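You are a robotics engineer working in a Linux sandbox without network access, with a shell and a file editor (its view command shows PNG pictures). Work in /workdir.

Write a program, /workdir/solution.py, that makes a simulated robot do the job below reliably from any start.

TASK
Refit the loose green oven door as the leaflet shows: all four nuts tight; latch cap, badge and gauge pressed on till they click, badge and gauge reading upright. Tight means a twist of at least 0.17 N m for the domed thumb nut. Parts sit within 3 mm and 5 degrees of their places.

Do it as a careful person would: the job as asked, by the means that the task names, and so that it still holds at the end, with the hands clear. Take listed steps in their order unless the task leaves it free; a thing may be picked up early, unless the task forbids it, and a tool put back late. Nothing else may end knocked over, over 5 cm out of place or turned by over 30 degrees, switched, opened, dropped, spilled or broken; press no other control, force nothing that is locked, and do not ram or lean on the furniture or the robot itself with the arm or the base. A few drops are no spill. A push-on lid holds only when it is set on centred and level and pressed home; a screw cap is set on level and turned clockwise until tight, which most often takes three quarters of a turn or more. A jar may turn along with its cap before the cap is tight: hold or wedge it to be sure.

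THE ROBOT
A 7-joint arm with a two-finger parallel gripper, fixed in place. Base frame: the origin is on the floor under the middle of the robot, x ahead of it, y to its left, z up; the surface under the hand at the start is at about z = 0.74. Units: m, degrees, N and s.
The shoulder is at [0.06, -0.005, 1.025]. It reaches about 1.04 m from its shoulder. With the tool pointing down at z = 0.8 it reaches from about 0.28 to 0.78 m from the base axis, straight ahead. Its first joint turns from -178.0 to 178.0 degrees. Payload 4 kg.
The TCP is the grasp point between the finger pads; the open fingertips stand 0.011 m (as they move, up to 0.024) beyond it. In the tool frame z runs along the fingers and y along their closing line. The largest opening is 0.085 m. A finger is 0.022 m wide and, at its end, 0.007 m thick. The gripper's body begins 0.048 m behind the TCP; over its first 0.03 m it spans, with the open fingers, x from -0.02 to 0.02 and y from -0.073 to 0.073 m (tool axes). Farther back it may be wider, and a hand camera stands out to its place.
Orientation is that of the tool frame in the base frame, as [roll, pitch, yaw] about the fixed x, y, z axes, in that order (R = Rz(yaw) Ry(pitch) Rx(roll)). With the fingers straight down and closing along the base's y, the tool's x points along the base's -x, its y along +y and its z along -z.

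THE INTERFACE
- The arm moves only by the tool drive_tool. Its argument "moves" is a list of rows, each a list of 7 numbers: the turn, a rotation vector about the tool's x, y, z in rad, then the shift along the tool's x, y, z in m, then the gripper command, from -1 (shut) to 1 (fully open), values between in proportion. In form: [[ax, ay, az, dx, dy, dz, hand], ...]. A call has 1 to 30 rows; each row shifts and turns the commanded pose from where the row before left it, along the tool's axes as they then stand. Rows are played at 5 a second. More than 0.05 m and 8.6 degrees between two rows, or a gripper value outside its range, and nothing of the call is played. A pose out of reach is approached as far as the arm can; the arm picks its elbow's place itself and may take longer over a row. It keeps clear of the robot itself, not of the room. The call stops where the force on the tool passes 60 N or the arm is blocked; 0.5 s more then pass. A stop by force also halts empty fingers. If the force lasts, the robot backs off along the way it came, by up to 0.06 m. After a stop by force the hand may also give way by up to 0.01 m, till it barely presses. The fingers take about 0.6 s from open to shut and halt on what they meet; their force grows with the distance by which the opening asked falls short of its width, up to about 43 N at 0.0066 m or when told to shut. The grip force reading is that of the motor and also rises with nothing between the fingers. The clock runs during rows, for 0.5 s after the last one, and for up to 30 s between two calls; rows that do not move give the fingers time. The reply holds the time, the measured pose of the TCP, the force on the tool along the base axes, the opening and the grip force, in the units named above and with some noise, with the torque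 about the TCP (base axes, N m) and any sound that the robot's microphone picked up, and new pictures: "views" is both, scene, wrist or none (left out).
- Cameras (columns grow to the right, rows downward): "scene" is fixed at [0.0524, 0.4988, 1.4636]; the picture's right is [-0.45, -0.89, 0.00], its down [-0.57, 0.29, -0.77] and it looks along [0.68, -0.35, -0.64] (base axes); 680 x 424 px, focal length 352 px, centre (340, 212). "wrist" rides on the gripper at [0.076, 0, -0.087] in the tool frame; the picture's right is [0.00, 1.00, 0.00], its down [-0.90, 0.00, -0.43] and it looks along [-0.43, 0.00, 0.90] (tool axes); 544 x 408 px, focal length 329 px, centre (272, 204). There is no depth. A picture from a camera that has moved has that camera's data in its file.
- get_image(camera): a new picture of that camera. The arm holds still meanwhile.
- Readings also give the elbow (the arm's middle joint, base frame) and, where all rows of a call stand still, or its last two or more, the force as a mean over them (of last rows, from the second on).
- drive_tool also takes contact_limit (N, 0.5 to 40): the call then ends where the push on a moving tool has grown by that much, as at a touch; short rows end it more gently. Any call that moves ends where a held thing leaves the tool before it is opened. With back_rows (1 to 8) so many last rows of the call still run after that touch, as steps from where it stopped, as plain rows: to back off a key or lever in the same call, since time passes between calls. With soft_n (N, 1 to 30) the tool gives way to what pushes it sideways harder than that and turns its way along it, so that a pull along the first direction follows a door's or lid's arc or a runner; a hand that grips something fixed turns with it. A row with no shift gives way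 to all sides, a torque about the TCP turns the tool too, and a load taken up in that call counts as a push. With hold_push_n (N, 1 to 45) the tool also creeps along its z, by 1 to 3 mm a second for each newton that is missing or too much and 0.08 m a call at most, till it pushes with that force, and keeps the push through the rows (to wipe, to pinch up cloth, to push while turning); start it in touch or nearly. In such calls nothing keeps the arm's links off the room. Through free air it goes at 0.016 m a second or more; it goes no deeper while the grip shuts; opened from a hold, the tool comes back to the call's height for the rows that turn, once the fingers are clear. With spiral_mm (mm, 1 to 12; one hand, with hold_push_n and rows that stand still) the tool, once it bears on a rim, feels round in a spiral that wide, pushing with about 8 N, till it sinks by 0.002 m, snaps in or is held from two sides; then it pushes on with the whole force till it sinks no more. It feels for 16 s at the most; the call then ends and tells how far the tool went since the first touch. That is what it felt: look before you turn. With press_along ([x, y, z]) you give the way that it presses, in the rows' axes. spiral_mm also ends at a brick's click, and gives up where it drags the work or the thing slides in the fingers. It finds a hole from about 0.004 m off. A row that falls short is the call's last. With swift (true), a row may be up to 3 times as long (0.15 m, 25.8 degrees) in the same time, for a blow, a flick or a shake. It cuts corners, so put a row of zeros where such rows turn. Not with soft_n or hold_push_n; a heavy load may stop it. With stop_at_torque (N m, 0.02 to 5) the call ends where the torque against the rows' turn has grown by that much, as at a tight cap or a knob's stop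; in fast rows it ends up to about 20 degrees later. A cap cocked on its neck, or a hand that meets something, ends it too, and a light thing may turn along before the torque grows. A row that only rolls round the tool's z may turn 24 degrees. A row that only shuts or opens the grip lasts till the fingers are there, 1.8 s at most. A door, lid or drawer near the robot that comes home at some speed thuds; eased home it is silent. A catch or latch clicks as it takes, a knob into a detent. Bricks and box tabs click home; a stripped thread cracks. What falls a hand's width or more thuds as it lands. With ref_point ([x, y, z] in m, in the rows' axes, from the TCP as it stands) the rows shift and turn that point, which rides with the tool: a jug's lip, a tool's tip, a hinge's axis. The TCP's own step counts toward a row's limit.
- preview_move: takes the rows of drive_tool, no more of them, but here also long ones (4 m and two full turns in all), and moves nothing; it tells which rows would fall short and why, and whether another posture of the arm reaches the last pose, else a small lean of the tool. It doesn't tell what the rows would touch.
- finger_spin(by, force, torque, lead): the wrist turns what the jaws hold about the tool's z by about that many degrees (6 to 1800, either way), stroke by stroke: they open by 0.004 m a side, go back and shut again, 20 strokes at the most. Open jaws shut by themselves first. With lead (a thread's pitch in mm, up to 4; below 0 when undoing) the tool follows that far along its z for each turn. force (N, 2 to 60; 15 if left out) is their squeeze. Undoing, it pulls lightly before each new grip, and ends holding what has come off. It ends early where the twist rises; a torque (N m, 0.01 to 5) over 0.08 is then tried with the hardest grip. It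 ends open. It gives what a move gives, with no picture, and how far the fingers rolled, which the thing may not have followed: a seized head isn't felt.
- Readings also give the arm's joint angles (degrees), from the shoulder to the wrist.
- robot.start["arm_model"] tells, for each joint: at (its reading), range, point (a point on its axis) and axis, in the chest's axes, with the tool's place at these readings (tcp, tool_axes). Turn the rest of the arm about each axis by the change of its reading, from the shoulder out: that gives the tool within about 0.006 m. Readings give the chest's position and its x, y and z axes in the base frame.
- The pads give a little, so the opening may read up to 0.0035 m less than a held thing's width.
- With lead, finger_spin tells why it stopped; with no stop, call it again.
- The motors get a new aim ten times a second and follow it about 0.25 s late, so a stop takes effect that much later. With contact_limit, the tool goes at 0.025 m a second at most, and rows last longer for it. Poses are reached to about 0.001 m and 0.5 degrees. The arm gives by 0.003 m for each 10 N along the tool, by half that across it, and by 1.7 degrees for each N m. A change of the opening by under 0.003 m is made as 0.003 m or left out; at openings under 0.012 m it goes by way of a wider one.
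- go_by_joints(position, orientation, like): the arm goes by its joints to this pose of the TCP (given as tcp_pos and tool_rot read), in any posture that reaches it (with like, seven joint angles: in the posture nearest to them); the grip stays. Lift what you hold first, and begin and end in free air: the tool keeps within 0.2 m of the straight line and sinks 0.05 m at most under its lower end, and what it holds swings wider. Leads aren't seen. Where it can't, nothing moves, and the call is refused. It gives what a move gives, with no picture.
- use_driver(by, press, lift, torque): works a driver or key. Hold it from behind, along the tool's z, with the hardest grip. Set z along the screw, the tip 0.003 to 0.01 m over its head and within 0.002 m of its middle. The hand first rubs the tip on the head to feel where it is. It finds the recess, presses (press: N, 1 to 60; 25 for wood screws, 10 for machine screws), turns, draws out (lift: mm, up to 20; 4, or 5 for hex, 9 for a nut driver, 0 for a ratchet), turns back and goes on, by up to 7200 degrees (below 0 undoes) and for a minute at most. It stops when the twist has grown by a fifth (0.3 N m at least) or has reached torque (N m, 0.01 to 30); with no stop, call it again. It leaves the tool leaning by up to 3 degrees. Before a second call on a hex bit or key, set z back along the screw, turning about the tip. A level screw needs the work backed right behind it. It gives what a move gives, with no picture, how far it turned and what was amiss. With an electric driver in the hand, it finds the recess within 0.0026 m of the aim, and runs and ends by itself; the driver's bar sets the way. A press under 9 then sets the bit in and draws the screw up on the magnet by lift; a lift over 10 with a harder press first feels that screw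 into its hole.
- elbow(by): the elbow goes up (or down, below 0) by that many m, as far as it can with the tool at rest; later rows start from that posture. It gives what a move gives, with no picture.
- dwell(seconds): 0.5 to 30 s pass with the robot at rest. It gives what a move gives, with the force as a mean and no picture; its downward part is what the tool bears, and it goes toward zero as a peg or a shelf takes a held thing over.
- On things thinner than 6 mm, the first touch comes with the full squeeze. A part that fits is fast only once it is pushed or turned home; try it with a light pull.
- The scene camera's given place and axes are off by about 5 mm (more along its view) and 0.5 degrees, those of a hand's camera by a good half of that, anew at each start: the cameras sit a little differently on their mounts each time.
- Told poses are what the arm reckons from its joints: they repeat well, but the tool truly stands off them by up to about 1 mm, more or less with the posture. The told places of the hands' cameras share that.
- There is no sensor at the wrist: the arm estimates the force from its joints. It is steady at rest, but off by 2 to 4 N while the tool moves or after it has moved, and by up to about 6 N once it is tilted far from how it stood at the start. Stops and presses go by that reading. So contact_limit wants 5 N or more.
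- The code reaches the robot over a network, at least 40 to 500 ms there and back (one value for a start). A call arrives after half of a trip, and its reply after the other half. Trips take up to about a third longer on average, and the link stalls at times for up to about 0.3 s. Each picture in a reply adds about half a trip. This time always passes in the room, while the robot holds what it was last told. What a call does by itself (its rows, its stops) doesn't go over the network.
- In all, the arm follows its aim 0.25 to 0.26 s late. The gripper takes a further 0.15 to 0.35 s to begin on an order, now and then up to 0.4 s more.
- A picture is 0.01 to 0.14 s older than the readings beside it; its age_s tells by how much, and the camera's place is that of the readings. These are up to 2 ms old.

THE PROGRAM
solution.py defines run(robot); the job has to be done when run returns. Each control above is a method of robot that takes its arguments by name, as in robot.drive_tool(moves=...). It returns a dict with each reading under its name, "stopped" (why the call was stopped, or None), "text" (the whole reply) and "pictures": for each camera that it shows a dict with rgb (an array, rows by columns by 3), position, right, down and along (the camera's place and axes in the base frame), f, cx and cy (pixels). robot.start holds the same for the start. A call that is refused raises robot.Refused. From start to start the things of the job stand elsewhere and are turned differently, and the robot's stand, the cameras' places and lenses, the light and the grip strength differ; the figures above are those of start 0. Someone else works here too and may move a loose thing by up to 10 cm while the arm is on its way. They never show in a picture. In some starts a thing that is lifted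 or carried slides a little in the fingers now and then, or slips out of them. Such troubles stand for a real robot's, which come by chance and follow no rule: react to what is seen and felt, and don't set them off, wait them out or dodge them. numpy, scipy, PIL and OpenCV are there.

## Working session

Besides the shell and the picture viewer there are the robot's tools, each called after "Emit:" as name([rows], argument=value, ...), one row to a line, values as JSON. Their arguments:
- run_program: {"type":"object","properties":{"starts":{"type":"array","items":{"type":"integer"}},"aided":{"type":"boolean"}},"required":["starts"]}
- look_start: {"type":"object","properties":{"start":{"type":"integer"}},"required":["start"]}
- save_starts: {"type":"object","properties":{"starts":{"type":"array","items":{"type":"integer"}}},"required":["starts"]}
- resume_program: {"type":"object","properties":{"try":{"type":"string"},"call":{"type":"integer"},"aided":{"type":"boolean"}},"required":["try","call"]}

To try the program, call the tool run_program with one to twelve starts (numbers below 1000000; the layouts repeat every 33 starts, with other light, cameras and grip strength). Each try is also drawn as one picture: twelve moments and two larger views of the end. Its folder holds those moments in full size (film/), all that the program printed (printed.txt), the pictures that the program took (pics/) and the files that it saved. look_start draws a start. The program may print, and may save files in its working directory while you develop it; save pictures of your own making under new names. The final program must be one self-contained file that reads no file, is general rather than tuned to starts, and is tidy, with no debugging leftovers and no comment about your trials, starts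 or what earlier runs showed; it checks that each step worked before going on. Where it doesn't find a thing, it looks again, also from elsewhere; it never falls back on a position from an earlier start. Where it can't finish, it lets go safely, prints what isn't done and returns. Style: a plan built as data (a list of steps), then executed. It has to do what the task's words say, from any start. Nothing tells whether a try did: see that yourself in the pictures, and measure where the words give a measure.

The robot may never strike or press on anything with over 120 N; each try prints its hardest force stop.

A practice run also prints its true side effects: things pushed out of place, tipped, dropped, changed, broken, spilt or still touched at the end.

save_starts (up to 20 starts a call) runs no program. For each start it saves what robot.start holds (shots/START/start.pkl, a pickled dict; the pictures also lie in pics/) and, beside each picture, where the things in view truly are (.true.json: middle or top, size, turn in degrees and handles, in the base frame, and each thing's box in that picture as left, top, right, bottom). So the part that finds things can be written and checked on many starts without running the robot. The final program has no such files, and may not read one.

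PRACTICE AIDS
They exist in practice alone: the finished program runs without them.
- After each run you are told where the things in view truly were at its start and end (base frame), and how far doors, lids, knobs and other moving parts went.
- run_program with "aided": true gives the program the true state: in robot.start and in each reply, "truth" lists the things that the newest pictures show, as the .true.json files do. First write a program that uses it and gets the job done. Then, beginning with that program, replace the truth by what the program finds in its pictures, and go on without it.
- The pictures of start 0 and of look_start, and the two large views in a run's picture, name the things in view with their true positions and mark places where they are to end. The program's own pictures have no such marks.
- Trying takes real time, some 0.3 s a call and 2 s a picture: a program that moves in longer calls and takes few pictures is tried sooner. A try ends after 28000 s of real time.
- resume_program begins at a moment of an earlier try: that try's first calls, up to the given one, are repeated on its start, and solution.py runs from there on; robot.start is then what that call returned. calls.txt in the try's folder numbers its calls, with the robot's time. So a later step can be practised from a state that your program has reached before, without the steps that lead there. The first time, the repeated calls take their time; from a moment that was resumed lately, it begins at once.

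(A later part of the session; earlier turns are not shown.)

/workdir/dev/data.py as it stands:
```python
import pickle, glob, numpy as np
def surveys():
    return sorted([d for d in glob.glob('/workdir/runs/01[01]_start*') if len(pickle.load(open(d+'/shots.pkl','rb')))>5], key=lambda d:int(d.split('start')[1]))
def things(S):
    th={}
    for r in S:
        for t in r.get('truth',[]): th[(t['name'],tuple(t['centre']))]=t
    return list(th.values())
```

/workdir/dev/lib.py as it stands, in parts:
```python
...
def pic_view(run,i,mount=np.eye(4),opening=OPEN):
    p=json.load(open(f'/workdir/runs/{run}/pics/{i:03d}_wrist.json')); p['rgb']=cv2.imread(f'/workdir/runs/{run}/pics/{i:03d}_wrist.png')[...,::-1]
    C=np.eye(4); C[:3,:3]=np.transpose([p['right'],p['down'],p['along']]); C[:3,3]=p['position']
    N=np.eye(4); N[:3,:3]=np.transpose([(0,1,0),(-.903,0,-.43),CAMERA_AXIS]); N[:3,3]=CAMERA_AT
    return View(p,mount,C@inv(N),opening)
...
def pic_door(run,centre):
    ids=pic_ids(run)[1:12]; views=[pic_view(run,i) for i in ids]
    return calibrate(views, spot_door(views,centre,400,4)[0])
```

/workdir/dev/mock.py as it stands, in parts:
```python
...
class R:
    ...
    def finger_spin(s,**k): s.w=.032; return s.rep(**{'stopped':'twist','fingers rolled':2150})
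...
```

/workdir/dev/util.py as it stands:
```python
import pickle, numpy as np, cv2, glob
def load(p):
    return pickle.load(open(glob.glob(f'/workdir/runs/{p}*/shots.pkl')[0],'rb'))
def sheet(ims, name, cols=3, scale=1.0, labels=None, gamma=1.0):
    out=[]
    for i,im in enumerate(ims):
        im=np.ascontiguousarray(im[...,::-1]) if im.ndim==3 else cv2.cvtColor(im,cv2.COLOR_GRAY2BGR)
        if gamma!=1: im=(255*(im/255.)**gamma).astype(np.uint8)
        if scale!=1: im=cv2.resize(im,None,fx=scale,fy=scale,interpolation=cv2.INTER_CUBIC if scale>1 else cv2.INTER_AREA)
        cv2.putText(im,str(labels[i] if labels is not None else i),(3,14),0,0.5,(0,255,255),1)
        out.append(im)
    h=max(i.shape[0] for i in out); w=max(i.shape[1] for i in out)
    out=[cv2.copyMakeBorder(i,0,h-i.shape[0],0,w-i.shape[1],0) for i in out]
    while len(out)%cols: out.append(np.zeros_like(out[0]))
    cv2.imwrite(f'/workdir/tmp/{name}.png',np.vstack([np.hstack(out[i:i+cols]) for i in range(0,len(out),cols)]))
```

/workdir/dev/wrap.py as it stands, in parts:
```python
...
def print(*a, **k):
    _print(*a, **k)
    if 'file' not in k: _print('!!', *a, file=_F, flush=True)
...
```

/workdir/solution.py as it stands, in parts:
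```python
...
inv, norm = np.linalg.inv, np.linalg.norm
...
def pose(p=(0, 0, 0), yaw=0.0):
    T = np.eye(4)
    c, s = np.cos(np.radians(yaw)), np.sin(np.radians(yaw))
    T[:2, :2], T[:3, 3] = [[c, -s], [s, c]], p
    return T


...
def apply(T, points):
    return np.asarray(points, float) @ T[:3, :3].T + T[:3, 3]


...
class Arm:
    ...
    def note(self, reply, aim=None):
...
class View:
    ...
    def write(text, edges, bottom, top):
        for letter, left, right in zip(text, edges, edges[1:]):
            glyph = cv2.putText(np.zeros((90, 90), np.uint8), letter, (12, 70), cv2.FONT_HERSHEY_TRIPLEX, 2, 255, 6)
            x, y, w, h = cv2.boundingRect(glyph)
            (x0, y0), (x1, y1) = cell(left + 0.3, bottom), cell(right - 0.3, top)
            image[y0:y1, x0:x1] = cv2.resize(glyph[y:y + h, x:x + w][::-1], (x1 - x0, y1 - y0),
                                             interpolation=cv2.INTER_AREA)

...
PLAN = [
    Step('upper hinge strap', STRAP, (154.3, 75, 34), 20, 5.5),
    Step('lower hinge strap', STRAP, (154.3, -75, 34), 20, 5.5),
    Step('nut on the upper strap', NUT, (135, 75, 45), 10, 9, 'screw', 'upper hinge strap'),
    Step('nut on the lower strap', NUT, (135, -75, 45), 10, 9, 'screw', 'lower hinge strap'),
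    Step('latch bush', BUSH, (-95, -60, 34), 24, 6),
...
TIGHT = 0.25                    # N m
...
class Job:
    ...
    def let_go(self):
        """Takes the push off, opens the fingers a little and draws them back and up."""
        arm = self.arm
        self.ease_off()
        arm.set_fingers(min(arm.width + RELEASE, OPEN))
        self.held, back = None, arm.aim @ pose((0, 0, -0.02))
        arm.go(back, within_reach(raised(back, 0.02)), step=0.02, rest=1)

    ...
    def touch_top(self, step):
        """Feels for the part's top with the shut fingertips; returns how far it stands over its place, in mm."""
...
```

Emit:
run_program(starts=[1024,1025,1026,1027,1028,1029,1030,1031,1032,1033,1034,1036], aided=false)

```text
start 1024: the program ran to its end; ended at 1496 s after 334 calls; force stops 1, the hardest at 60 N; side effects: none; picture: runs/039_start1024/film.png
truly, at the start (base frame, m): hinge strap middle [0.408, -0.333, 0.751], turned 126.0 degrees; hinge strap middle [0.605, -0.298, 0.751], turned 17.0 degrees; handle pillar middle [0.344, 0.278, 0.753], turned -140.0 degrees; handle pillar middle [0.293, 0.268, 0.753], turned 150.0 degrees; handle bar middle [0.549, 0.226, 0.745], turned -171.0 degrees; latch bush middle [0.292, 0.223, 0.744], turned -121.0 degrees; latch bar middle [0.526, 0.283, 0.757], turned 0.0 degrees; domed thumb nut middle [0.3, -0.123, 0.749], turned -50.0 degrees; domed thumb nut middle [0.319, -0.392, 0.749], turned -14.0 degrees; domed thumb nut middle [0.491, -0.268, 0.749], turned -9.0 degrees; domed thumb nut middle [0.632, -0.406, 0.749], turned 69.0 degrees; latch cap middle [0.415, 0.293, 0.747], turned -110.0 degrees; name badge middle [0.708, 0.289, 0.745], turned 109.0 degrees; heat gauge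 middle [0.291, 0.006, 0.749], turned -60.0 degrees; loose oven door middle [0.475, -0.03, 0.78], turned -90.0 degrees; leaflet middle [0.735, -0.02, 0.873], turned -89.0 degrees
truly, at the end (base frame, m): hinge strap middle [0.4, -0.183, 0.785], turned -90.0 degrees; hinge strap middle [0.55, -0.185, 0.785], turned -90.0 degrees; handle pillar middle [0.501, 0.141, 0.787], turned -171.0 degrees; handle pillar middle [0.501, 0.041, 0.787], turned 112.0 degrees; handle bar middle [0.501, 0.092, 0.805], turned -90.0 degrees; latch bush middle [0.415, 0.064, 0.778], turned -170.0 degrees; latch bar middle [0.415, 0.118, 0.799], turned -90.0 degrees; domed thumb nut middle [0.5, 0.142, 0.82], turned -96.0 degrees; domed thumb nut middle [0.4, -0.165, 0.795], turned -70.0 degrees; domed thumb nut middle [0.55, -0.165, 0.795], turned -6.0 degrees; domed thumb nut middle [0.5, 0.042, 0.82], turned 81.0 degrees; latch cap middle [0.415, 0.065, 0.798], turned -56.0 degrees; name badge middle [0.39, -0.055, 0.779], turned -90.0 degrees; heat gauge middle [0.545, -0.055, 0.783], turned -90.0 degrees; loose oven door middle [0.475, -0.03, 0.78], turned -90.0 degrees; leaflet middle [0.735, -0.02, 0.873], turned -89.0 degrees
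outer pillar: the arm was stopped on its way: stopped in row 5: the held thing left the tool; the commanded pose is now the measured one
The door is refitted.

start 1025: the program ran to its end; ended at 1632 s after 396 calls; force stops 0; side effects: none; picture: runs/039_start1025/film.png
truly, at the start (base frame, m): hinge strap middle [0.551, -0.193, 0.751], turned -16.0 degrees; hinge strap middle [0.433, -0.258, 0.751], turned 80.0 degrees; handle pillar middle [0.688, 0.421, 0.753], turned -38.0 degrees; handle pillar middle [0.387, 0.349, 0.753], turned -175.0 degrees; handle bar middle [0.621, 0.319, 0.745], turned 8.0 degrees; latch bush middle [0.33, 0.328, 0.744], turned 80.0 degrees; latch bar middle [0.335, 0.434, 0.757], turned 11.0 degrees; domed thumb nut middle [0.31, 0.077, 0.749], turned 174.0 degrees; domed thumb nut middle [0.373, -0.173, 0.749], turned -126.0 degrees; domed thumb nut middle [0.52, -0.312, 0.749], turned -145.0 degrees; domed thumb nut middle [0.297, -0.126, 0.749], turned 17.0 degrees; latch cap middle [0.291, 0.253, 0.747], turned 19.0 degrees; name badge middle [0.523, 0.398, 0.745], turned 17.0 degrees; heat gauge middle [0.445, 0.469, 0.749], turned -102.0 degrees; model hotplate lid middle [0.45, -0.36, 0.746], turned -87.0 degrees; loose oven door middle [0.475, 0.07, 0.78], turned -90.0 degrees
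truly, at the end (base frame, m): hinge strap middle [0.551, -0.084, 0.785], turned -90.0 degrees; hinge strap middle [0.4, -0.085, 0.785], turned -91.0 degrees; handle pillar middle [0.501, 0.242, 0.787], turned 146.0 degrees; handle pillar middle [0.5, 0.142, 0.787], turned 159.0 degrees; handle bar middle [0.5, 0.192, 0.805], turned -90.0 degrees; latch bush middle [0.416, 0.165, 0.778], turned 60.0 degrees; latch bar middle [0.415, 0.217, 0.799], turned -90.0 degrees; domed thumb nut middle [0.55, -0.065, 0.795], turned 93.0 degrees; domed thumb nut middle [0.5, 0.142, 0.82], turned 73.0 degrees; domed thumb nut middle [0.4, -0.065, 0.795], turned -140.0 degrees; domed thumb nut middle [0.5, 0.242, 0.82], turned -18.0 degrees; latch cap middle [0.415, 0.165, 0.798], turned -90.0 degrees; name badge middle [0.39, 0.045, 0.779], turned -90.0 degrees; heat gauge middle [0.545, 0.045, 0.783], turned -90.0 degrees; loose oven door middle [0.475, 0.07, 0.78], turned -90.0 degrees; leaflet middle [0.74, 0.069, 0.873], turned -90.0 degrees
lower hinge strap: the arm was stopped on its way: stopped in row 4: the held thing left the tool; the commanded pose is now the measured one
nut on the upper strap: the arm was stopped on its way: stopped in row 7: the held thing left the tool; the commanded pose is now the measured one
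outer pillar: the arm was stopped on its way: stopped in row 7: the held thing left the tool; the commanded pose is now the measured one
The door is refitted.

start 1026: the program ran to its end; ended at 1505 s after 310 calls; force stops 0; side effects: none; picture: runs/039_start1026/film.png
truly, at the start (base frame, m): hinge strap middle [0.721, 0.207, 0.751], turned -127.0 degrees; hinge strap middle [0.668, 0.046, 0.751], turned 36.0 degrees; handle pillar middle [0.151, 0.423, 0.753], turned -155.0 degrees; handle pillar middle [0.375, 0.745, 0.753], turned 140.0 degrees; handle bar middle [0.261, 0.503, 0.745], turned 36.0 degrees; latch bush middle [0.043, 0.46, 0.744], turned 100.0 degrees; latch bar middle [0.244, 0.555, 0.757], turned 41.0 degrees; domed thumb nut middle [0.465, 0.039, 0.749], turned -45.0 degrees; domed thumb nut middle [0.592, 0.065, 0.749], turned 86.0 degrees; domed thumb nut middle [0.258, 0.224, 0.749], turned -164.0 degrees; domed thumb nut middle [0.601, 0.145, 0.749], turned -158.0 degrees; latch cap middle [0.12, 0.504, 0.747], turned -23.0 degrees; name badge middle [0.188, 0.626, 0.745], turned 87.0 degrees; heat gauge middle [0.119, 0.37, 0.749], turned 177.0 degrees; loose oven door middle [0.428, 0.315, 0.78], turned -45.0 degrees; leaflet middle [0.56, 0.552, 0.873], turned -43.0 degrees
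truly, at the end (base frame, m): hinge strap middle [0.59, 0.26, 0.785], turned -45.0 degrees; hinge strap middle [0.484, 0.153, 0.785], turned -45.0 degrees; handle pillar middle [0.394, 0.384, 0.787], turned 180.0 degrees; handle pillar middle [0.324, 0.454, 0.787], turned -149.0 degrees; handle bar middle [0.36, 0.418, 0.805], turned -46.0 degrees; latch bush middle [0.318, 0.34, 0.778], turned 62.0 degrees; latch bar middle [0.281, 0.377, 0.799], turned -45.0 degrees; domed thumb nut middle [0.47, 0.166, 0.795], turned -66.0 degrees; domed thumb nut middle [0.324, 0.454, 0.82], turned 50.0 degrees; domed thumb nut middle [0.395, 0.383, 0.82], turned 98.0 degrees; domed thumb nut middle [0.576, 0.272, 0.795], turned 132.0 degrees; latch cap middle [0.318, 0.34, 0.798], turned 30.0 degrees; name badge middle [0.386, 0.237, 0.779], turned -45.0 degrees; heat gauge middle [0.495, 0.347, 0.783], turned -45.0 degrees; loose oven door middle [0.428, 0.315, 0.78], turned -45.0 degrees; leaflet middle [0.56, 0.552, 0.873], turned -43.0 degrees
The door is refitted.

start 1027: the program ran to its end; ended at 1571 s after 314 calls; force stops 0; side effects: none; picture: runs/039_start1027/film.png
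truly, at the start (base frame, m): hinge strap middle [0.547, -0.277, 0.751], turned 14.0 degrees; hinge strap middle [0.689, -0.387, 0.751], turned -176.0 degrees; handle pillar middle [0.398, 0.054, 0.753], turned 56.0 degrees; handle pillar middle [0.478, 0.378, 0.753], turned -39.0 degrees; handle bar middle [0.536, 0.212, 0.745], turned -179.0 degrees; latch bush middle [0.528, 0.27, 0.744], turned -7.0 degrees; latch bar middle [0.7, 0.232, 0.757], turned 29.0 degrees; domed thumb nut middle [0.54, -0.386, 0.749], turned -107.0 degrees; domed thumb nut middle [0.398, -0.205, 0.749], turned -29.0 degrees; domed thumb nut middle [0.49, -0.402, 0.749], turned 173.0 degrees; domed thumb nut middle [0.39, -0.152, 0.749], turned 33.0 degrees; latch cap middle [0.652, 0.357, 0.747], turned -119.0 degrees; name badge middle [0.826, 0.364, 0.745], turned 118.0 degrees; heat gauge middle [0.471, 0.313, 0.749], turned -119.0 degrees; loose oven door middle [0.575, -0.03, 0.78], turned -90.0 degrees
truly, at the end (base frame, m): hinge strap middle [0.5, -0.184, 0.785], turned -90.0 degrees; hinge strap middle [0.651, -0.184, 0.785], turned -90.0 degrees; handle pillar middle [0.601, 0.042, 0.787], turned 45.0 degrees; handle bar middle [0.599, 0.092, 0.805], turned -90.0 degrees; latch bar middle [0.515, 0.118, 0.799], turned -90.0 degrees; domed thumb nut middle [0.65, -0.165, 0.795], turned -98.0 degrees; domed thumb nut middle [0.6, 0.042, 0.82], turned -79.0 degrees; domed thumb nut middle [0.5, -0.165, 0.795], turned -168.0 degrees; domed thumb nut middle [0.6, 0.142, 0.82], turned -24.0 degrees; latch cap middle [0.515, 0.065, 0.798], turned 129.0 degrees; name badge middle [0.49, -0.055, 0.779], turned -90.0 degrees; heat gauge middle [0.645, -0.055, 0.783], turned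 -91.0 degrees; loose oven door middle [0.575, -0.03, 0.78], turned -90.0 degrees; leaflet middle [0.835, -0.05, 0.873], turned -88.0 degrees
The door is refitted.

start 1028: the program ran to its end; ended at 1539 s after 344 calls; force stops 0; side effects: none; picture: runs/039_start1028/film.png
truly, at the start (base frame, m): hinge strap middle [0.71, 0.226, 0.751], turned 53.0 degrees; hinge strap middle [0.53, 0.126, 0.751], turned 49.0 degrees; handle pillar middle [0.213, 0.721, 0.753], turned -151.0 degrees; handle pillar middle [0.16, 0.719, 0.753], turned -128.0 degrees; handle bar middle [0.235, 0.553, 0.745], turned 55.0 degrees; latch bush middle [0.143, 0.429, 0.744], turned -102.0 degrees; latch bar middle [0.236, 0.643, 0.757], turned 53.0 degrees; domed thumb nut middle [0.647, 0.131, 0.749], turned 28.0 degrees; domed thumb nut middle [0.837, 0.248, 0.749], turned -165.0 degrees; domed thumb nut middle [0.587, 0.069, 0.749], turned 43.0 degrees; domed thumb nut middle [0.326, 0.222, 0.749], turned 64.0 degrees; latch cap middle [0.122, 0.568, 0.747], turned 165.0 degrees; name badge middle [0.284, 0.784, 0.745], turned 138.0 degrees; heat gauge middle [0.065, 0.467, 0.749], turned 47.0 degrees; loose oven door middle [0.428, 0.385, 0.78], turned -45.0 degrees
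truly, at the end (base frame, m): hinge strap middle [0.59, 0.33, 0.785], turned -45.0 degrees; hinge strap middle [0.484, 0.224, 0.785], turned -45.0 degrees; handle pillar middle [0.325, 0.525, 0.787], turned -133.0 degrees; handle pillar middle [0.395, 0.455, 0.787], turned -161.0 degrees; handle bar middle [0.359, 0.49, 0.805], turned -45.0 degrees; latch bush middle [0.318, 0.411, 0.778], turned -88.0 degrees; latch bar middle [0.281, 0.447, 0.799], turned -45.0 degrees; domed thumb nut middle [0.47, 0.237, 0.795], turned 123.0 degrees; domed thumb nut middle [0.576, 0.343, 0.795], turned 155.0 degrees; domed thumb nut middle [0.324, 0.525, 0.82], turned 144.0 degrees; domed thumb nut middle [0.395, 0.454, 0.82], turned 139.0 degrees; latch cap middle [0.318, 0.41, 0.798], turned -136.0 degrees; name badge middle [0.385, 0.308, 0.779], turned -45.0 degrees; heat gauge middle [0.495, 0.417, 0.783], turned -45.0 degrees; loose oven door middle [0.428, 0.386, 0.78], turned -45.0 degrees; leaflet middle [0.563, 0.621, 0.873], turned -45.0 degrees
outer nut on the handle: the arm was stopped on its way: stopped in row 4: the held thing left the tool; the commanded pose is now the measured one
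name badge: the arm was stopped on its way: stopped in row 5: the held thing left the tool; the commanded pose is now the measured one
The door is refitted.

start 1029: the program ran to its end; ended at 1509 s after 334 calls; force stops 0; side effects: none; picture: runs/039_start1029/film.png
truly, at the start (base frame, m): hinge strap middle [0.571, 0.193, 0.751], turned -144.0 degrees; hinge strap middle [0.721, 0.211, 0.751], turned -126.0 degrees; handle pillar middle [0.067, 0.533, 0.753], turned -73.0 degrees; handle pillar middle [0.135, 0.433, 0.753], turned 153.0 degrees; handle bar middle [0.205, 0.509, 0.745], turned -128.0 degrees; latch bush middle [0.15, 0.684, 0.744], turned 26.0 degrees; latch bar middle [0.215, 0.632, 0.757], turned 46.0 degrees; domed thumb nut middle [0.553, -0.041, 0.749], turned 164.0 degrees; domed thumb nut middle [0.665, 0.248, 0.749], turned -108.0 degrees; domed thumb nut middle [0.529, 0.034, 0.749], turned 151.0 degrees; domed thumb nut middle [0.571, 0.089, 0.749], turned 21.0 degrees; latch cap middle [0.291, 0.207, 0.747], turned -167.0 degrees; name badge middle [0.298, 0.717, 0.745], turned -41.0 degrees; heat gauge middle [0.249, 0.816, 0.749], turned -100.0 degrees; loose oven door middle [0.393, 0.35, 0.78], turned -45.0 degrees; model hotplate lid middle [0.629, -0.021, 0.746], turned -43.0 degrees
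truly, at the end (base frame, m): hinge strap middle [0.448, 0.189, 0.785], turned -45.0 degrees; hinge strap middle [0.555, 0.295, 0.785], turned -45.0 degrees; handle pillar middle [0.359, 0.419, 0.787], turned -157.0 degrees; handle bar middle [0.324, 0.454, 0.805], turned -45.0 degrees; latch bar middle [0.245, 0.411, 0.799], turned -44.0 degrees; domed thumb nut middle [0.359, 0.419, 0.82], turned -72.0 degrees; domed thumb nut middle [0.541, 0.308, 0.795], turned -90.0 degrees; domed thumb nut middle [0.435, 0.202, 0.795], turned 76.0 degrees; domed thumb nut middle [0.289, 0.489, 0.82], turned 142.0 degrees; latch cap middle [0.283, 0.375, 0.798], turned -62.0 degrees; name badge middle [0.35, 0.272, 0.779], turned -45.0 degrees; heat gauge middle [0.46, 0.382, 0.783], turned -46.0 degrees; loose oven door middle [0.392, 0.35, 0.78], turned -45.0 degrees; leaflet middle [0.601, 0.504, 0.873], turned -46.0 degrees
name badge: the arm was stopped on its way: stopped in row 4: the held thing left the tool; the commanded pose is now the measured one
The door is refitted.

start 1030: the program ran to its end; ended at 1460 s after 316 calls; force stops 0; side effects: none; picture: runs/039_start1030/film.png
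truly, at the start (base frame, m): hinge strap middle [0.484, -0.267, 0.751], turned 3.0 degrees; hinge strap middle [0.448, -0.4, 0.751], turned 5.0 degrees; handle pillar middle [0.345, 0.266, 0.753], turned -15.0 degrees; handle pillar middle [0.285, 0.252, 0.753], turned 146.0 degrees; handle bar middle [0.398, 0.311, 0.745], turned -99.0 degrees; latch bush middle [0.276, 0.201, 0.744], turned 100.0 degrees; latch bar middle [0.498, 0.233, 0.757], turned 38.0 degrees; domed thumb nut middle [0.302, -0.272, 0.749], turned -153.0 degrees; domed thumb nut middle [0.343, -0.379, 0.749], turned -70.0 degrees; domed thumb nut middle [0.305, -0.323, 0.749], turned 150.0 degrees; latch cap middle [0.254, -0.047, 0.747], turned 161.0 degrees; name badge middle [0.698, 0.305, 0.745], turned -20.0 degrees; heat gauge middle [0.245, 0.114, 0.749], turned -159.0 degrees; leaflet middle [0.685, 0.003, 0.873], turned -91.0 degrees; loose oven door middle [0.425, -0.03, 0.78], turned -90.0 degrees
truly, at the end (base frame, m): hinge strap middle [0.499, -0.185, 0.785], turned -90.0 degrees; hinge strap middle [0.35, -0.184, 0.785], turned -90.0 degrees; handle pillar middle [0.45, 0.142, 0.787], turned -12.0 degrees; handle pillar middle [0.449, 0.042, 0.787], turned 107.0 degrees; handle bar middle [0.45, 0.093, 0.805], turned -90.0 degrees; latch bar middle [0.365, 0.118, 0.799], turned -90.0 degrees; domed thumb nut middle [0.35, -0.165, 0.795], turned 7.0 degrees; domed thumb nut middle [0.5, -0.165, 0.795], turned -132.0 degrees; domed thumb nut middle [0.45, 0.042, 0.82], turned 95.0 degrees; domed thumb nut middle [0.45, 0.142, 0.82], turned -55.0 degrees; latch cap middle [0.365, 0.065, 0.798], turned -96.0 degrees; name badge middle [0.34, -0.055, 0.779], turned -90.0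 degrees; heat gauge middle [0.495, -0.055, 0.783], turned -90.0 degrees; loose oven door middle [0.425, -0.03, 0.78], turned -90.0 degrees; leaflet middle [0.685, 0.003, 0.873], turned -91.0 degrees
The door is refitted.

start 1031: the program ran to its end; ended at 1444 s after 314 calls; force stops 0; side effects: none; picture: runs/039_start1031/film.png
truly, at the start (base frame, m): hinge strap middle [0.33, -0.236, 0.751], turned -43.0 degrees; hinge strap middle [0.446, -0.245, 0.751], turned 89.0 degrees; handle pillar middle [0.297, 0.129, 0.753], turned 177.0 degrees; handle pillar middle [0.408, 0.363, 0.753], turned -59.0 degrees; handle bar middle [0.48, 0.312, 0.745], turned -10.0 degrees; latch bush middle [0.309, 0.235, 0.744], turned -160.0 degrees; latch bar middle [0.536, 0.359, 0.757], turned -1.0 degrees; domed thumb nut middle [0.731, -0.243, 0.749], turned 159.0 degrees; domed thumb nut middle [0.644, -0.281, 0.749], turned -27.0 degrees; domed thumb nut middle [0.6, -0.162, 0.749], turned 162.0 degrees; domed thumb nut middle [0.31, -0.001, 0.749], turned 146.0 degrees; latch cap middle [0.346, 0.455, 0.747], turned 2.0 degrees; name badge middle [0.646, 0.443, 0.745], turned 159.0 degrees; heat gauge middle [0.329, 0.375, 0.749], turned 106.0 degrees; loose oven door middle [0.475, 0.07, 0.78], turned -90.0 degrees; leaflet middle [0.743, 0.119, 0.873], turned -90.0 degrees
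truly, at the end (base frame, m): hinge strap middle [0.4, -0.083, 0.785], turned -90.0 degrees; hinge strap middle [0.551, -0.083, 0.785], turned -90.0 degrees; handle pillar middle [0.501, 0.142, 0.787], turned 165.0 degrees; handle pillar middle [0.5, 0.242, 0.787], turned -105.0 degrees; handle bar middle [0.5, 0.192, 0.805], turned -90.0 degrees; latch bar middle [0.415, 0.217, 0.799], turned -91.0 degrees; domed thumb nut middle [0.4, -0.065, 0.795], turned -128.0 degrees; domed thumb nut middle [0.55, -0.065, 0.795], turned -159.0 degrees; domed thumb nut middle [0.5, 0.142, 0.82], turned 153.0 degrees; domed thumb nut middle [0.5, 0.242, 0.82], turned 68.0 degrees; latch cap middle [0.415, 0.165, 0.798], turned 59.0 degrees; name badge middle [0.39, 0.045, 0.779], turned -90.0 degrees; heat gauge middle [0.545, 0.045, 0.783], turned -90.0 degrees; loose oven door middle [0.475, 0.07, 0.78], turned -90.0 degrees; leaflet middle [0.743, 0.119, 0.873], turned -90.0 degrees
The door is refitted.

start 1032: the program ran to its end; ended at 1565 s after 354 calls; force stops 0; side effects: none; picture: runs/039_start1032/film.png
truly, at the start (base frame, m): hinge strap middle [0.679, 0.226, 0.751], turned 52.0 degrees; hinge strap middle [0.754, 0.15, 0.751], turned 115.0 degrees; handle pillar middle [0.235, 0.5, 0.753], turned -12.0 degrees; handle pillar middle [0.327, 0.823, 0.753], turned -94.0 degrees; handle bar middle [0.423, 0.625, 0.745], turned 45.0 degrees; latch bush middle [0.259, 0.7, 0.744], turned -30.0 degrees; latch bar middle [0.231, 0.591, 0.757], turned 21.0 degrees; domed thumb nut middle [0.603, 0.106, 0.749], turned 131.0 degrees; domed thumb nut middle [0.444, 0.123, 0.749], turned 161.0 degrees; domed thumb nut middle [0.713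, 0.09, 0.749], turned 165.0 degrees; domed thumb nut middle [0.536, 0.067, 0.749], turned -6.0 degrees; latch cap middle [0.23, 0.319, 0.747], turned 16.0 degrees; name badge middle [0.107, 0.501, 0.745], turned 46.0 degrees; heat gauge middle [0.046, 0.541, 0.749], turned 96.0 degrees; loose oven door middle [0.463, 0.35, 0.78], turned -45.0 degrees; model hotplate lid middle [0.7, -0.021, 0.746], turned -43.0 degrees
truly, at the end (base frame, m): hinge strap middle [0.519, 0.189, 0.785], turned -45.0 degrees; hinge strap middle [0.625, 0.295, 0.785], turned -45.0 degrees; handle pillar middle [0.36, 0.489, 0.787], turned -44.0 degrees; handle pillar middle [0.43, 0.419, 0.787], turned -60.0 degrees; handle bar middle [0.396, 0.454, 0.805], turned -45.0 degrees; latch bush middle [0.354, 0.375, 0.778], turned 88.0 degrees; latch bar middle [0.317, 0.412, 0.799], turned -44.0 degrees; domed thumb nut middle [0.36, 0.489, 0.82], turned 177.0 degrees; domed thumb nut middle [0.612, 0.308, 0.795], turned -171.0 degrees; domed thumb nut middle [0.506, 0.202, 0.795], turned -103.0 degrees; domed thumb nut middle [0.43, 0.419, 0.82], turned -54.0 degrees; latch cap middle [0.354, 0.375, 0.798], turned -84.0 degrees; name badge middle [0.421, 0.272, 0.779], turned -45.0 degrees; heat gauge middle [0.531, 0.382, 0.783], turned -45.0 degrees; loose oven door middle [0.463, 0.35, 0.78], turned -45.0 degrees; leaflet middle [0.655, 0.522, 0.873], turned -44.0 degrees
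upper hinge strap: the arm was stopped on its way: stopped in row 5: the held thing left the tool; the commanded pose is now the measured one
latch bush: the arm was stopped on its way: stopped in row 11: the held thing left the tool; the commanded pose is now the measured one
The door is refitted.

start 1033: the program ran to its end; ended at 1617 s after 343 calls; force stops 0; side effects: none; picture: runs/039_start1033/film.png
truly, at the start (base frame, m): hinge strap middle [0.472, -0.39, 0.751], turned 150.0 degrees; hinge strap middle [0.681, -0.399, 0.751], turned 65.0 degrees; handle pillar middle [0.375, 0.162, 0.753], turned -85.0 degrees; handle pillar middle [0.424, 0.206, 0.753], turned -140.0 degrees; handle bar middle [0.652, 0.284, 0.745], turned 79.0 degrees; latch bush middle [0.263, 0.141, 0.744], turned 1.0 degrees; latch bar middle [0.552, 0.258, 0.757], turned 25.0 degrees; domed thumb nut middle [0.256, -0.322, 0.749], turned -180.0 degrees; domed thumb nut middle [0.456, -0.304, 0.749], turned -95.0 degrees; domed thumb nut middle [0.23, -0.13, 0.749], turned 3.0 degrees; domed thumb nut middle [0.324, -0.411, 0.749], turned 7.0 degrees; latch cap middle [0.328, 0.264, 0.747], turned 155.0 degrees; name badge middle [0.55, 0.179, 0.745], turned 177.0 degrees; heat gauge middle [0.558, 0.335, 0.749], turned -87.0 degrees
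truly, at the end (base frame, m): hinge strap middle [0.501, -0.234, 0.785], turned -90.0 degrees; hinge strap middle [0.351, -0.234, 0.785], turned -90.0 degrees; handle pillar middle [0.451, -0.008, 0.787], turned -161.0 degrees; handle pillar middle [0.451, 0.092, 0.787], turned -157.0 degrees; handle bar middle [0.45, 0.042, 0.805], turned -90.0 degrees; latch bar middle [0.366, 0.068, 0.799], turned -90.0 degrees; domed thumb nut middle [0.35, -0.215, 0.795], turned 121.0 degrees; domed thumb nut middle [0.45, -0.008, 0.82], turned 119.0 degrees; domed thumb nut middle [0.45, 0.092, 0.82], turned -72.0 degrees; domed thumb nut middle [0.5, -0.215, 0.795], turned -62.0 degrees; latch cap middle [0.365, 0.015, 0.798], turned -157.0 degrees; name badge middle [0.34, -0.105, 0.779], turned -90.0 degrees; heat gauge middle [0.495, -0.105, 0.783], turned -90.0 degrees; loose oven door middle [0.425, -0.08, 0.78], turned -90.0 degrees; leaflet middle [0.695, -0.091, 0.873], turned -91.0 degrees
nut on the upper strap: the arm was stopped on its way: stopped in row 5: the held thing left the tool; the commanded pose is now the measured one
heat gauge: the arm was stopped on its way: stopped in row 5: the held thing left the tool; the commanded pose is now the measured one
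The door is refitted.

start 1034: the program ran to its end; ended at 1621 s after 376 calls; force stops 0; side effects: none; picture: runs/039_start1034/film.png
truly, at the start (base frame, m): hinge strap middle [0.636, 0.296, 0.751], turned 30.0 degrees; hinge strap middle [0.77, 0.272, 0.751], turned -140.0 degrees; handle pillar middle [0.298, 0.707, 0.753], turned -12.0 degrees; handle pillar middle [0.158, 0.543, 0.753], turned -36.0 degrees; handle bar middle [0.272, 0.62, 0.745], turned 44.0 degrees; latch bush middle [0.2, 0.674, 0.744], turned 30.0 degrees; latch bar middle [0.104, 0.611, 0.757], turned 26.0 degrees; domed thumb nut middle [0.25, 0.299, 0.749], turned 149.0 degrees; domed thumb nut middle [0.578, 0.158, 0.749], turned 143.0 degrees; domed thumb nut middle [0.53, 0.176, 0.749], turned -6.0 degrees; domed thumb nut middle [0.463, 0.133, 0.749], turned 21.0 degrees; latch cap middle [0.136, 0.441, 0.747], turned 160.0 degrees; name badge middle [0.259, 0.821, 0.745], turned 68.0 degrees; heat gauge middle [0.008, 0.612, 0.749], turned 38.0 degrees; loose oven door middle [0.392, 0.421, 0.78], turned -45.0 degrees; leaflet middle [0.573, 0.608, 0.873], turned -43.0 degrees
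truly, at the end (base frame, m): hinge strap middle [0.555, 0.366, 0.785], turned -45.0 degrees; hinge strap middle [0.449, 0.26, 0.785], turned -45.0 degrees; handle pillar middle [0.289, 0.561, 0.787], turned -106.0 degrees; handle pillar middle [0.36, 0.49, 0.787], turned -113.0 degrees; handle bar middle [0.324, 0.526, 0.805], turned -45.0 degrees; latch bush middle [0.284, 0.445, 0.778], turned 19.0 degrees; latch bar middle [0.247, 0.483, 0.799], turned -45.0 degrees; domed thumb nut middle [0.541, 0.379, 0.795], turned -67.0 degrees; domed thumb nut middle [0.435, 0.272, 0.795], turned -115.0 degrees; domed thumb nut middle [0.289, 0.56, 0.82], turned 51.0 degrees; domed thumb nut middle [0.36, 0.489, 0.82], turned -39.0 degrees; latch cap middle [0.283, 0.445, 0.798], turned 141.0 degrees; name badge middle [0.351, 0.343, 0.779], turned -45.0 degrees; heat gauge middle [0.46, 0.453, 0.783], turned -45.0 degrees; loose oven door middle [0.393, 0.421, 0.78], turned -45.0 degrees; leaflet middle [0.573, 0.608, 0.873], turned -43.0 degrees
nut on the upper strap: it does not go onto its pins
outer pillar: the arm was stopped on its way: stopped in row 4: the held thing left the tool; the commanded pose is now the measured one
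The door is refitted.

start 1036: the program ran to its end; ended at 1491 s after 312 calls; force stops 0; side effects: none; picture: runs/039_start1036/film.png
truly, at the start (base frame, m): hinge strap middle [0.697, 0.274, 0.751], turned 37.0 degrees; hinge strap middle [0.79, 0.249, 0.751], turned 44.0 degrees; handle pillar middle [0.274, 0.73, 0.753], turned -158.0 degrees; handle pillar middle [0.136, 0.644, 0.753], turned 19.0 degrees; handle bar middle [0.279, 0.603, 0.745], turned 43.0 degrees; latch bush middle [0.173, 0.485, 0.744], turned 70.0 degrees; latch bar middle [0.2, 0.668, 0.757], turned -48.0 degrees; domed thumb nut middle [0.608, -0.004, 0.749], turned -175.0 degrees; domed thumb nut middle [0.511, 0.058, 0.749], turned -125.0 degrees; domed thumb nut middle [0.382, 0.181, 0.749], turned -4.0 degrees; domed thumb nut middle [0.639, 0.057, 0.749], turned 12.0 degrees; latch cap middle [0.169, 0.549, 0.747], turned -54.0 degrees; name badge middle [0.343, 0.767, 0.745], turned 169.0 degrees; heat gauge middle [0.05, 0.535, 0.749], turned -22.0 degrees; loose oven door middle [0.428, 0.385, 0.78], turned -45.0 degrees; model hotplate lid middle [0.665, 0.014, 0.746], turned -43.0 degrees
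truly, at the end (base frame, m): hinge strap middle [0.59, 0.33, 0.785], turned -45.0 degrees; hinge strap middle [0.484, 0.224, 0.785], turned -46.0 degrees; handle pillar middle [0.395, 0.455, 0.787], turned -17.0 degrees; handle bar middle [0.359, 0.49, 0.805], turned -46.0 degrees; latch bar middle [0.28, 0.448, 0.799], turned -45.0 degrees; domed thumb nut middle [0.577, 0.343, 0.795], turned -59.0 degrees; domed thumb nut middle [0.395, 0.454, 0.82], turned 179.0 degrees; domed thumb nut middle [0.324, 0.525, 0.82], turned -67.0 degrees; domed thumb nut middle [0.47, 0.237, 0.795], turned 51.0 degrees; latch cap middle [0.319, 0.41, 0.798], turned -159.0 degrees; name badge middle [0.386, 0.308, 0.779], turned -45.0 degrees; heat gauge middle [0.495, 0.417, 0.783], turned -46.0 degrees; loose oven door middle [0.428, 0.386, 0.78], turned -45.0 degrees; leaflet middle [0.61, 0.578, 0.873], turned -46.0 degrees
The door is refitted.
```

```bash
cd /workdir/runs; cat 039_start1024/printed.txt; grep -v "drive_tool$\|finger_spin$\|preview_move$" 039_start1024/calls.txt | head -20; ls 039_start1024/film; cat 039_start1024/calls.txt | awk '{printf "%s:%s:%s ", $1,$2,substr($4,1,2)}'; echo; ls 039_start1024/pics/*_wrist.png | sed 's/.*\///; s/_wrist.png//' | tr '\n' ' '
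```

```text
outer pillar: the arm was stopped on its way: stopped in row 5: the held thing left the tool; the commanded pose is now the measured one
The door is refitted.
1 9.2 s go_by_joints
5 17.3 s elbow
7 21.0 s elbow
11 32.2 s elbow
13 37.4 s elbow
15 40.5 s elbow
40 116.4 s elbow
95 615.8 s elbow
102 628.9 s elbow
114 652.6 s elbow
126 678.6 s elbow
153 730.6 s dwell
164 763.5 s elbow
174 785.2 s elbow
235 1106.4 s elbow
333 1494.2 s dwell
00_0s.png
01_28s.png
02_85s.png
03_112s.png
04_140s.png
05_235s.png
06_379s.png
07_569s.png
08_706s.png
09_880s.png
10_1281s.png
11_1496s.png
1:9.2:go 2:10.6:dr 3:13.7:dr 4:15.9:dr 5:17.3:el 6:19.2:dr 7:21.0:el 8:23.9:dr 9:27.6:dr 10:30.6:dr 11:32.2:el 12:35.5:dr 13:37.4:el 14:39.4:dr 15:40.5:el 16:42.4:dr 17:44.5:dr 18:66.9:dr 19:69.2:dr 20:71.6:dr 21:74.1:dr 22:75.5:dr 23:79.9:dr 24:81.2:dr 25:83.7:dr 26:85.3:dr 27:87.0:dr 28:89.1:dr 29:91.7:dr 30:94.0:dr 31:96.5:dr 32:98.9:dr 33:100.4:dr 34:105.5:dr 35:106.8:dr 36:109.8:dr 37:111.0:dr 38:112.5:dr 39:114.8:dr 40:116.4:el 41:118.7:dr 42:120.8:dr 43:122.7:dr 44:125.2:dr 45:127.0:dr 46:128.2:dr 47:131.3:dr 48:132.6:dr 49:135.2:dr 50:137.5:dr 51:138.7:dr 52:140.5:dr 53:142.0:dr 54:162.9:fi 55:183.8:fi 56:213.9:fi 57:234.8:fi 58:264.9:fi 59:286.1:fi 60:316.5:fi 61:338.0:fi 62:359.4:fi 63:360.6:dr 64:362.1:dr 65:363.4:dr 66:365.1:dr 67:367.4:dr 68:368.9:dr 69:370.6:dr 70:373.4:dr 71:375.4:dr 72:377.0:dr 73:379.4:dr 74:381.4:dr 75:382.5:dr 76:385.8:dr 77:387.2:dr 78:389.9:dr 79:391.5:dr 80:392.7:dr 81:394.4:dr 82:395.9:dr 83:416.6:fi 84:437.2:fi 85:467.7:fi 86:488.6:fi 87:518.2:fi 88:539.8:fi 89:569.0:fi 90:590.4:fi 91:602.2:fi 92:603.4:dr 93:610.1:dr 94:614.4:dr 95:615.8:el 96:617.1:dr 97:618.7:dr 98:621.0:dr 99:622.3:dr 100:623.9:dr 101:627.7:dr 102:628.9:el 103:630.5:dr 104:632.1:dr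 105:634.5:dr 106:635.8:dr 107:638.7:dr 108:640.0:dr 109:641.7:dr 110:643.2:dr 111:647.8:dr 112:648.9:dr 113:650.5:dr 114:652.6:el 115:654.6:dr 116:657.6:dr 117:660.0:dr 118:662.4:dr 119:664.9:dr 120:666.3:dr 121:670.5:dr 122:671.8:dr 123:674.3:dr 124:675.6:dr 125:677.2:dr 126:678.6:el 127:680.7:dr 128:685.6:dr 129:687.6:dr 130:689.1:dr 131:691.6:dr 132:692.9:dr 133:694.1:dr 134:697.4:dr 135:698.7:dr 136:701.6:dr 137:703.1:dr 138:704.3:dr 139:706.1:dr 140:707.6:dr 141:709.2:dr 142:710.7:dr 143:712.6:dr 144:714.3:dr 145:716.0:dr 146:717.1:dr 147:719.6:dr 148:721.5:dr 149:723.9:dr 150:726.3:dr 151:727.8:dr 152:729.3:dr 153:730.6:dw 154:731.8:dr 155:733.5:dr 156:736.2:dr 157:738.9:dr 158:741.6:dr 159:750.9:dr 160:754.3:dr 161:757.6:dr 162:761.0:dr 163:761.9:pr 164:763.5:el 165:768.6:dr 166:770.0:dr 167:772.5:dr 168:774.0:dr 169:774.3:pr 170:778.6:dr 171:780.3:dr 172:782.0:dr 173:783.4:dr 174:785.2:el 175:788.3:dr 176:791.6:dr 177:795.0:dr 178:798.3:dr 179:803.6:dr 180:805.5:dr 181:807.9:dr 182:810.3:dr 183:811.8:dr 184:814.5:dr 185:815.7:dr 186:820.0:dr 187:821.3:dr 188:822.9:dr 189:825.0:dr 190:827.7:dr 191:829.6:dr 192:831.7:dr 193:834.1:dr 194:835.6:dr 195:838.7:dr 196:840.0:dr 197:844.2:dr 198:845.9:dr 199:847.4:dr 200:849.5:dr 201:852.1:dr 202:854.4:dr 203:856.3:dr 204:858.7:dr 205:860.0:dr 206:863.7:dr 207:865.0:dr 208:867.7:dr 209:869.4:dr 210:871.0:dr 211:873.1:dr 212:877.8:dr 213:880.0:dr 214:881.6:dr 215:884.1:dr 216:886.0:dr 217:887.3:dr 218:890.4:dr 219:891.6:dr 220:894.8:dr 221:896.3:dr 222:897.5:dr 223:899.2:dr 224:900.6:dr 225:921.3:fi 226:942.5:fi 227:972.5:fi 228:993.5:fi 229:1023.0:fi 230:1043.7:fi 231:1073.7:fi 232:1102.4:fi 233:1103.6:dr 234:1105.1:dr 235:1106.4:el 236:1107.7:dr 237:1109.3:dr 238:1111.7:dr 239:1112.9:dr 240:1114.6:dr 241:1115.0:pr 242:1121.7:dr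 243:1122.2:pr 244:1124.0:dr 245:1125.6:dr 246:1128.1:dr 247:1130.0:dr 248:1130.3:pr 249:1133.6:dr 250:1135.3:dr 251:1136.6:dr 252:1138.2:dr 253:1140.2:dr 254:1142.2:dr 255:1144.6:dr 256:1145.9:dr 257:1147.1:dr 258:1150.2:dr 259:1151.5:dr 260:1155.4:dr 261:1156.6:dr 262:1158.1:dr 263:1159.5:dr 264:1180.2:fi 265:1201.1:fi 266:1230.5:fi 267:1251.2:fi 268:1280.7:fi 269:1301.6:fi 270:1331.0:fi 271:1352.0:fi 272:1373.8:fi 273:1375.0:dr 274:1376.5:dr 275:1377.8:dr 276:1379.5:dr 277:1381.9:dr 278:1383.2:dr 279:1384.8:dr 280:1387.8:dr 281:1390.4:dr 282:1392.6:dr 283:1395.0:dr 284:1396.8:dr 285:1397.1:pr 286:1399.2:dr 287:1401.0:dr 288:1402.3:dr 289:1403.7:dr 290:1405.4:dr 291:1407.9:dr 292:1410.1:dr 293:1412.5:dr 294:1414.5:dr 295:1416.5:dr 296:1419.0:dr 297:1420.7:dr 298:1422.3:dr 299:1424.0:dr 300:1425.6:dr 301:1427.5:dr 302:1429.6:dr 303:1431.3:dr 304:1432.3:dr 305:1434.0:dr 306:1436.0:dr 307:1437.9:dr 308:1440.3:dr 309:1442.2:dr 310:1444.0:dr 311:1445.9:dr 312:1448.0:dr 313:1449.6:dr 314:1450.7:dr 315:1452.8:dr 316:1459.4:dr 317:1461.8:dr 318:1463.9:dr 319:1466.3:dr 320:1468.1:dr 321:1475.2:dr 322:1477.0:dr 323:1478.4:dr 324:1480.2:dr 325:1481.9:dr 326:1483.5:dr 327:1485.0:dr 328:1486.8:dr 329:1488.5:dr 330:1490.2:dr 331:1491.3:dr 332:1493.0:dr 333:1494.2:dw 334:1495.7:dr 
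000 003 004 005 008 011 012 014 016 019 022 023 024 026 031 038 039 041 046 053 055 057 066 067 097 098 106 107 134 136 141 149 150 151 155 162 163 164 171 172 183 184 188 192 193 194 195 197 198 199 212 213 215 216 217 218 222 227 228 229 234 239 240 241 245 250 251 252 260 261 285 287 304 327 328 337 338 342 353 363 364 365 370 380 
```

View /workdir/runs/039_start1024/film.png

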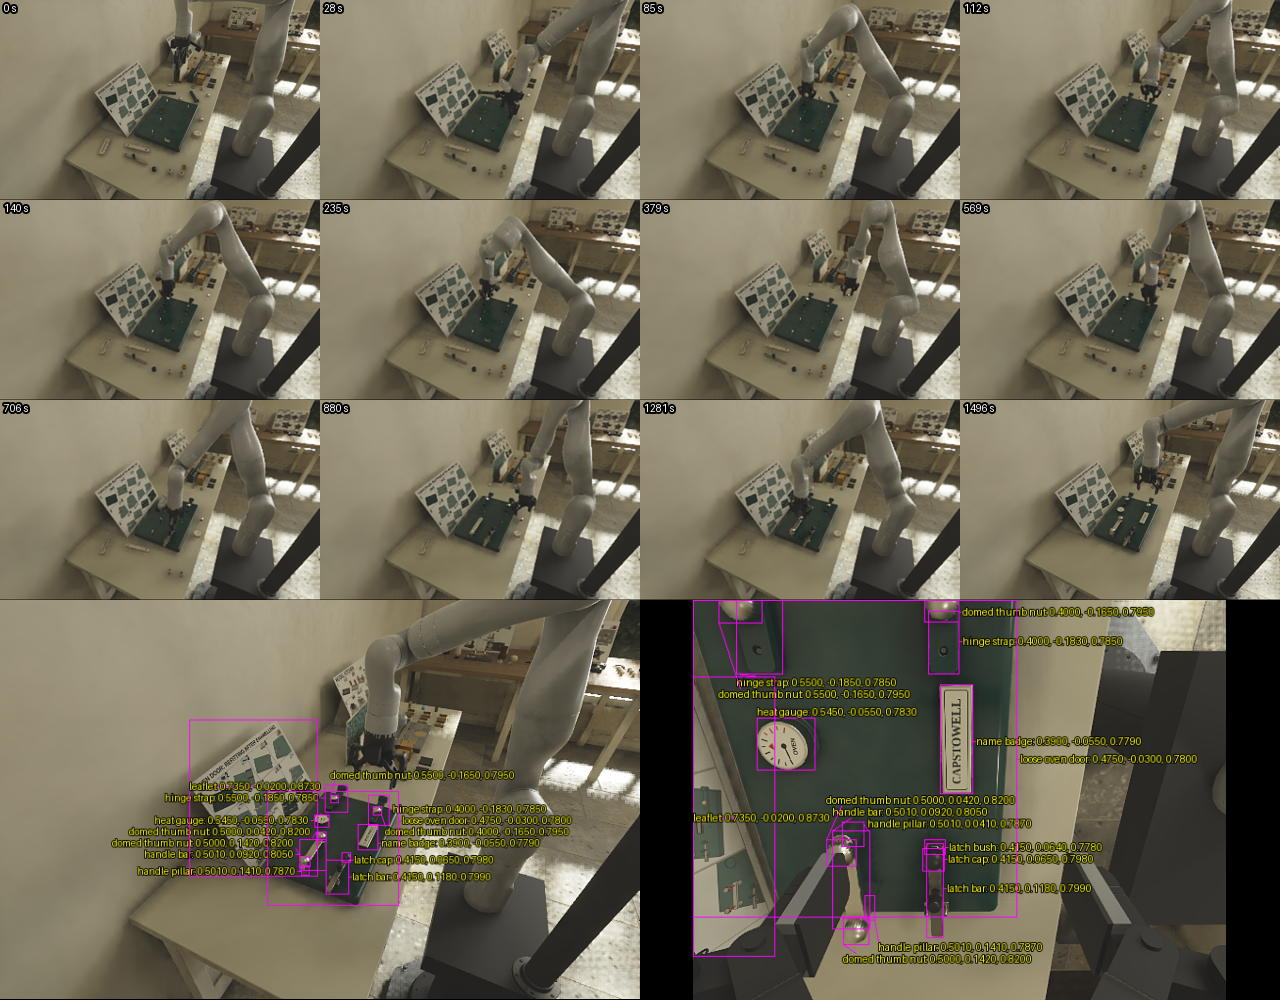

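```bash
cd /workdir/dev; cp ../solution.py ../tmp/solution_039.py; cat > /tmp/mk.py <<'E'
import sys; sys.path.insert(0,'/workdir/dev')
from lib import *
run='039_start1024'
door,mount,m=pic_door(run,(.475,-.03,.74)); print(m,door[:3,3])
src=open('/workdir/tmp/solution_039.py').read()
src+=f'''

class Spy:
    def __init__(s, r): s.r, s.start, s.Refused = r, r.start, r.Refused
    def __getattr__(s, name):
        def call(**kw):
            r = getattr(s.r, name)(**kw)
            print(name, len(kw.get('moves', [])), '%.1f' % r['t'], (apply(inv(DOORPOSE), r['tcp_pos']) * 1000).round(1), np.round(r['tool_rot']), 'F', np.round(r['force']), 'w %.1f' % (r['grip_width'] * 1000), np.round(r['joint angles']), r['stopped'], r.get('heard'), r.get('fingers rolled'))
            return r
        return call
DOORPOSE = np.array({door.tolist()})
def run(robot):
    print(robot.start['text'][:900])
    job = Job(Spy(robot)); job.door = job.bench = DOORPOSE; job.leaflet = DOORPOSE @ pose((0, .165, 0))
    job.fitted = PLAN[:4]; arm = job.arm
    reply = arm.note(job.robot.finger_spin(by=270, force=15, torque=TIGHT, lead=1.0)); print(reply['text'][:900])
    arm.opening = arm.width
    job.let_go()
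    print('proud', job.touch_top(PLAN[3]))
    job.let_go()
'''
open('/workdir/solution.py','w').write(src)
E
python /tmp/mk.py
```

```text
0.5439496438019324 [ 0.47464892 -0.03085214  0.74      ]
```

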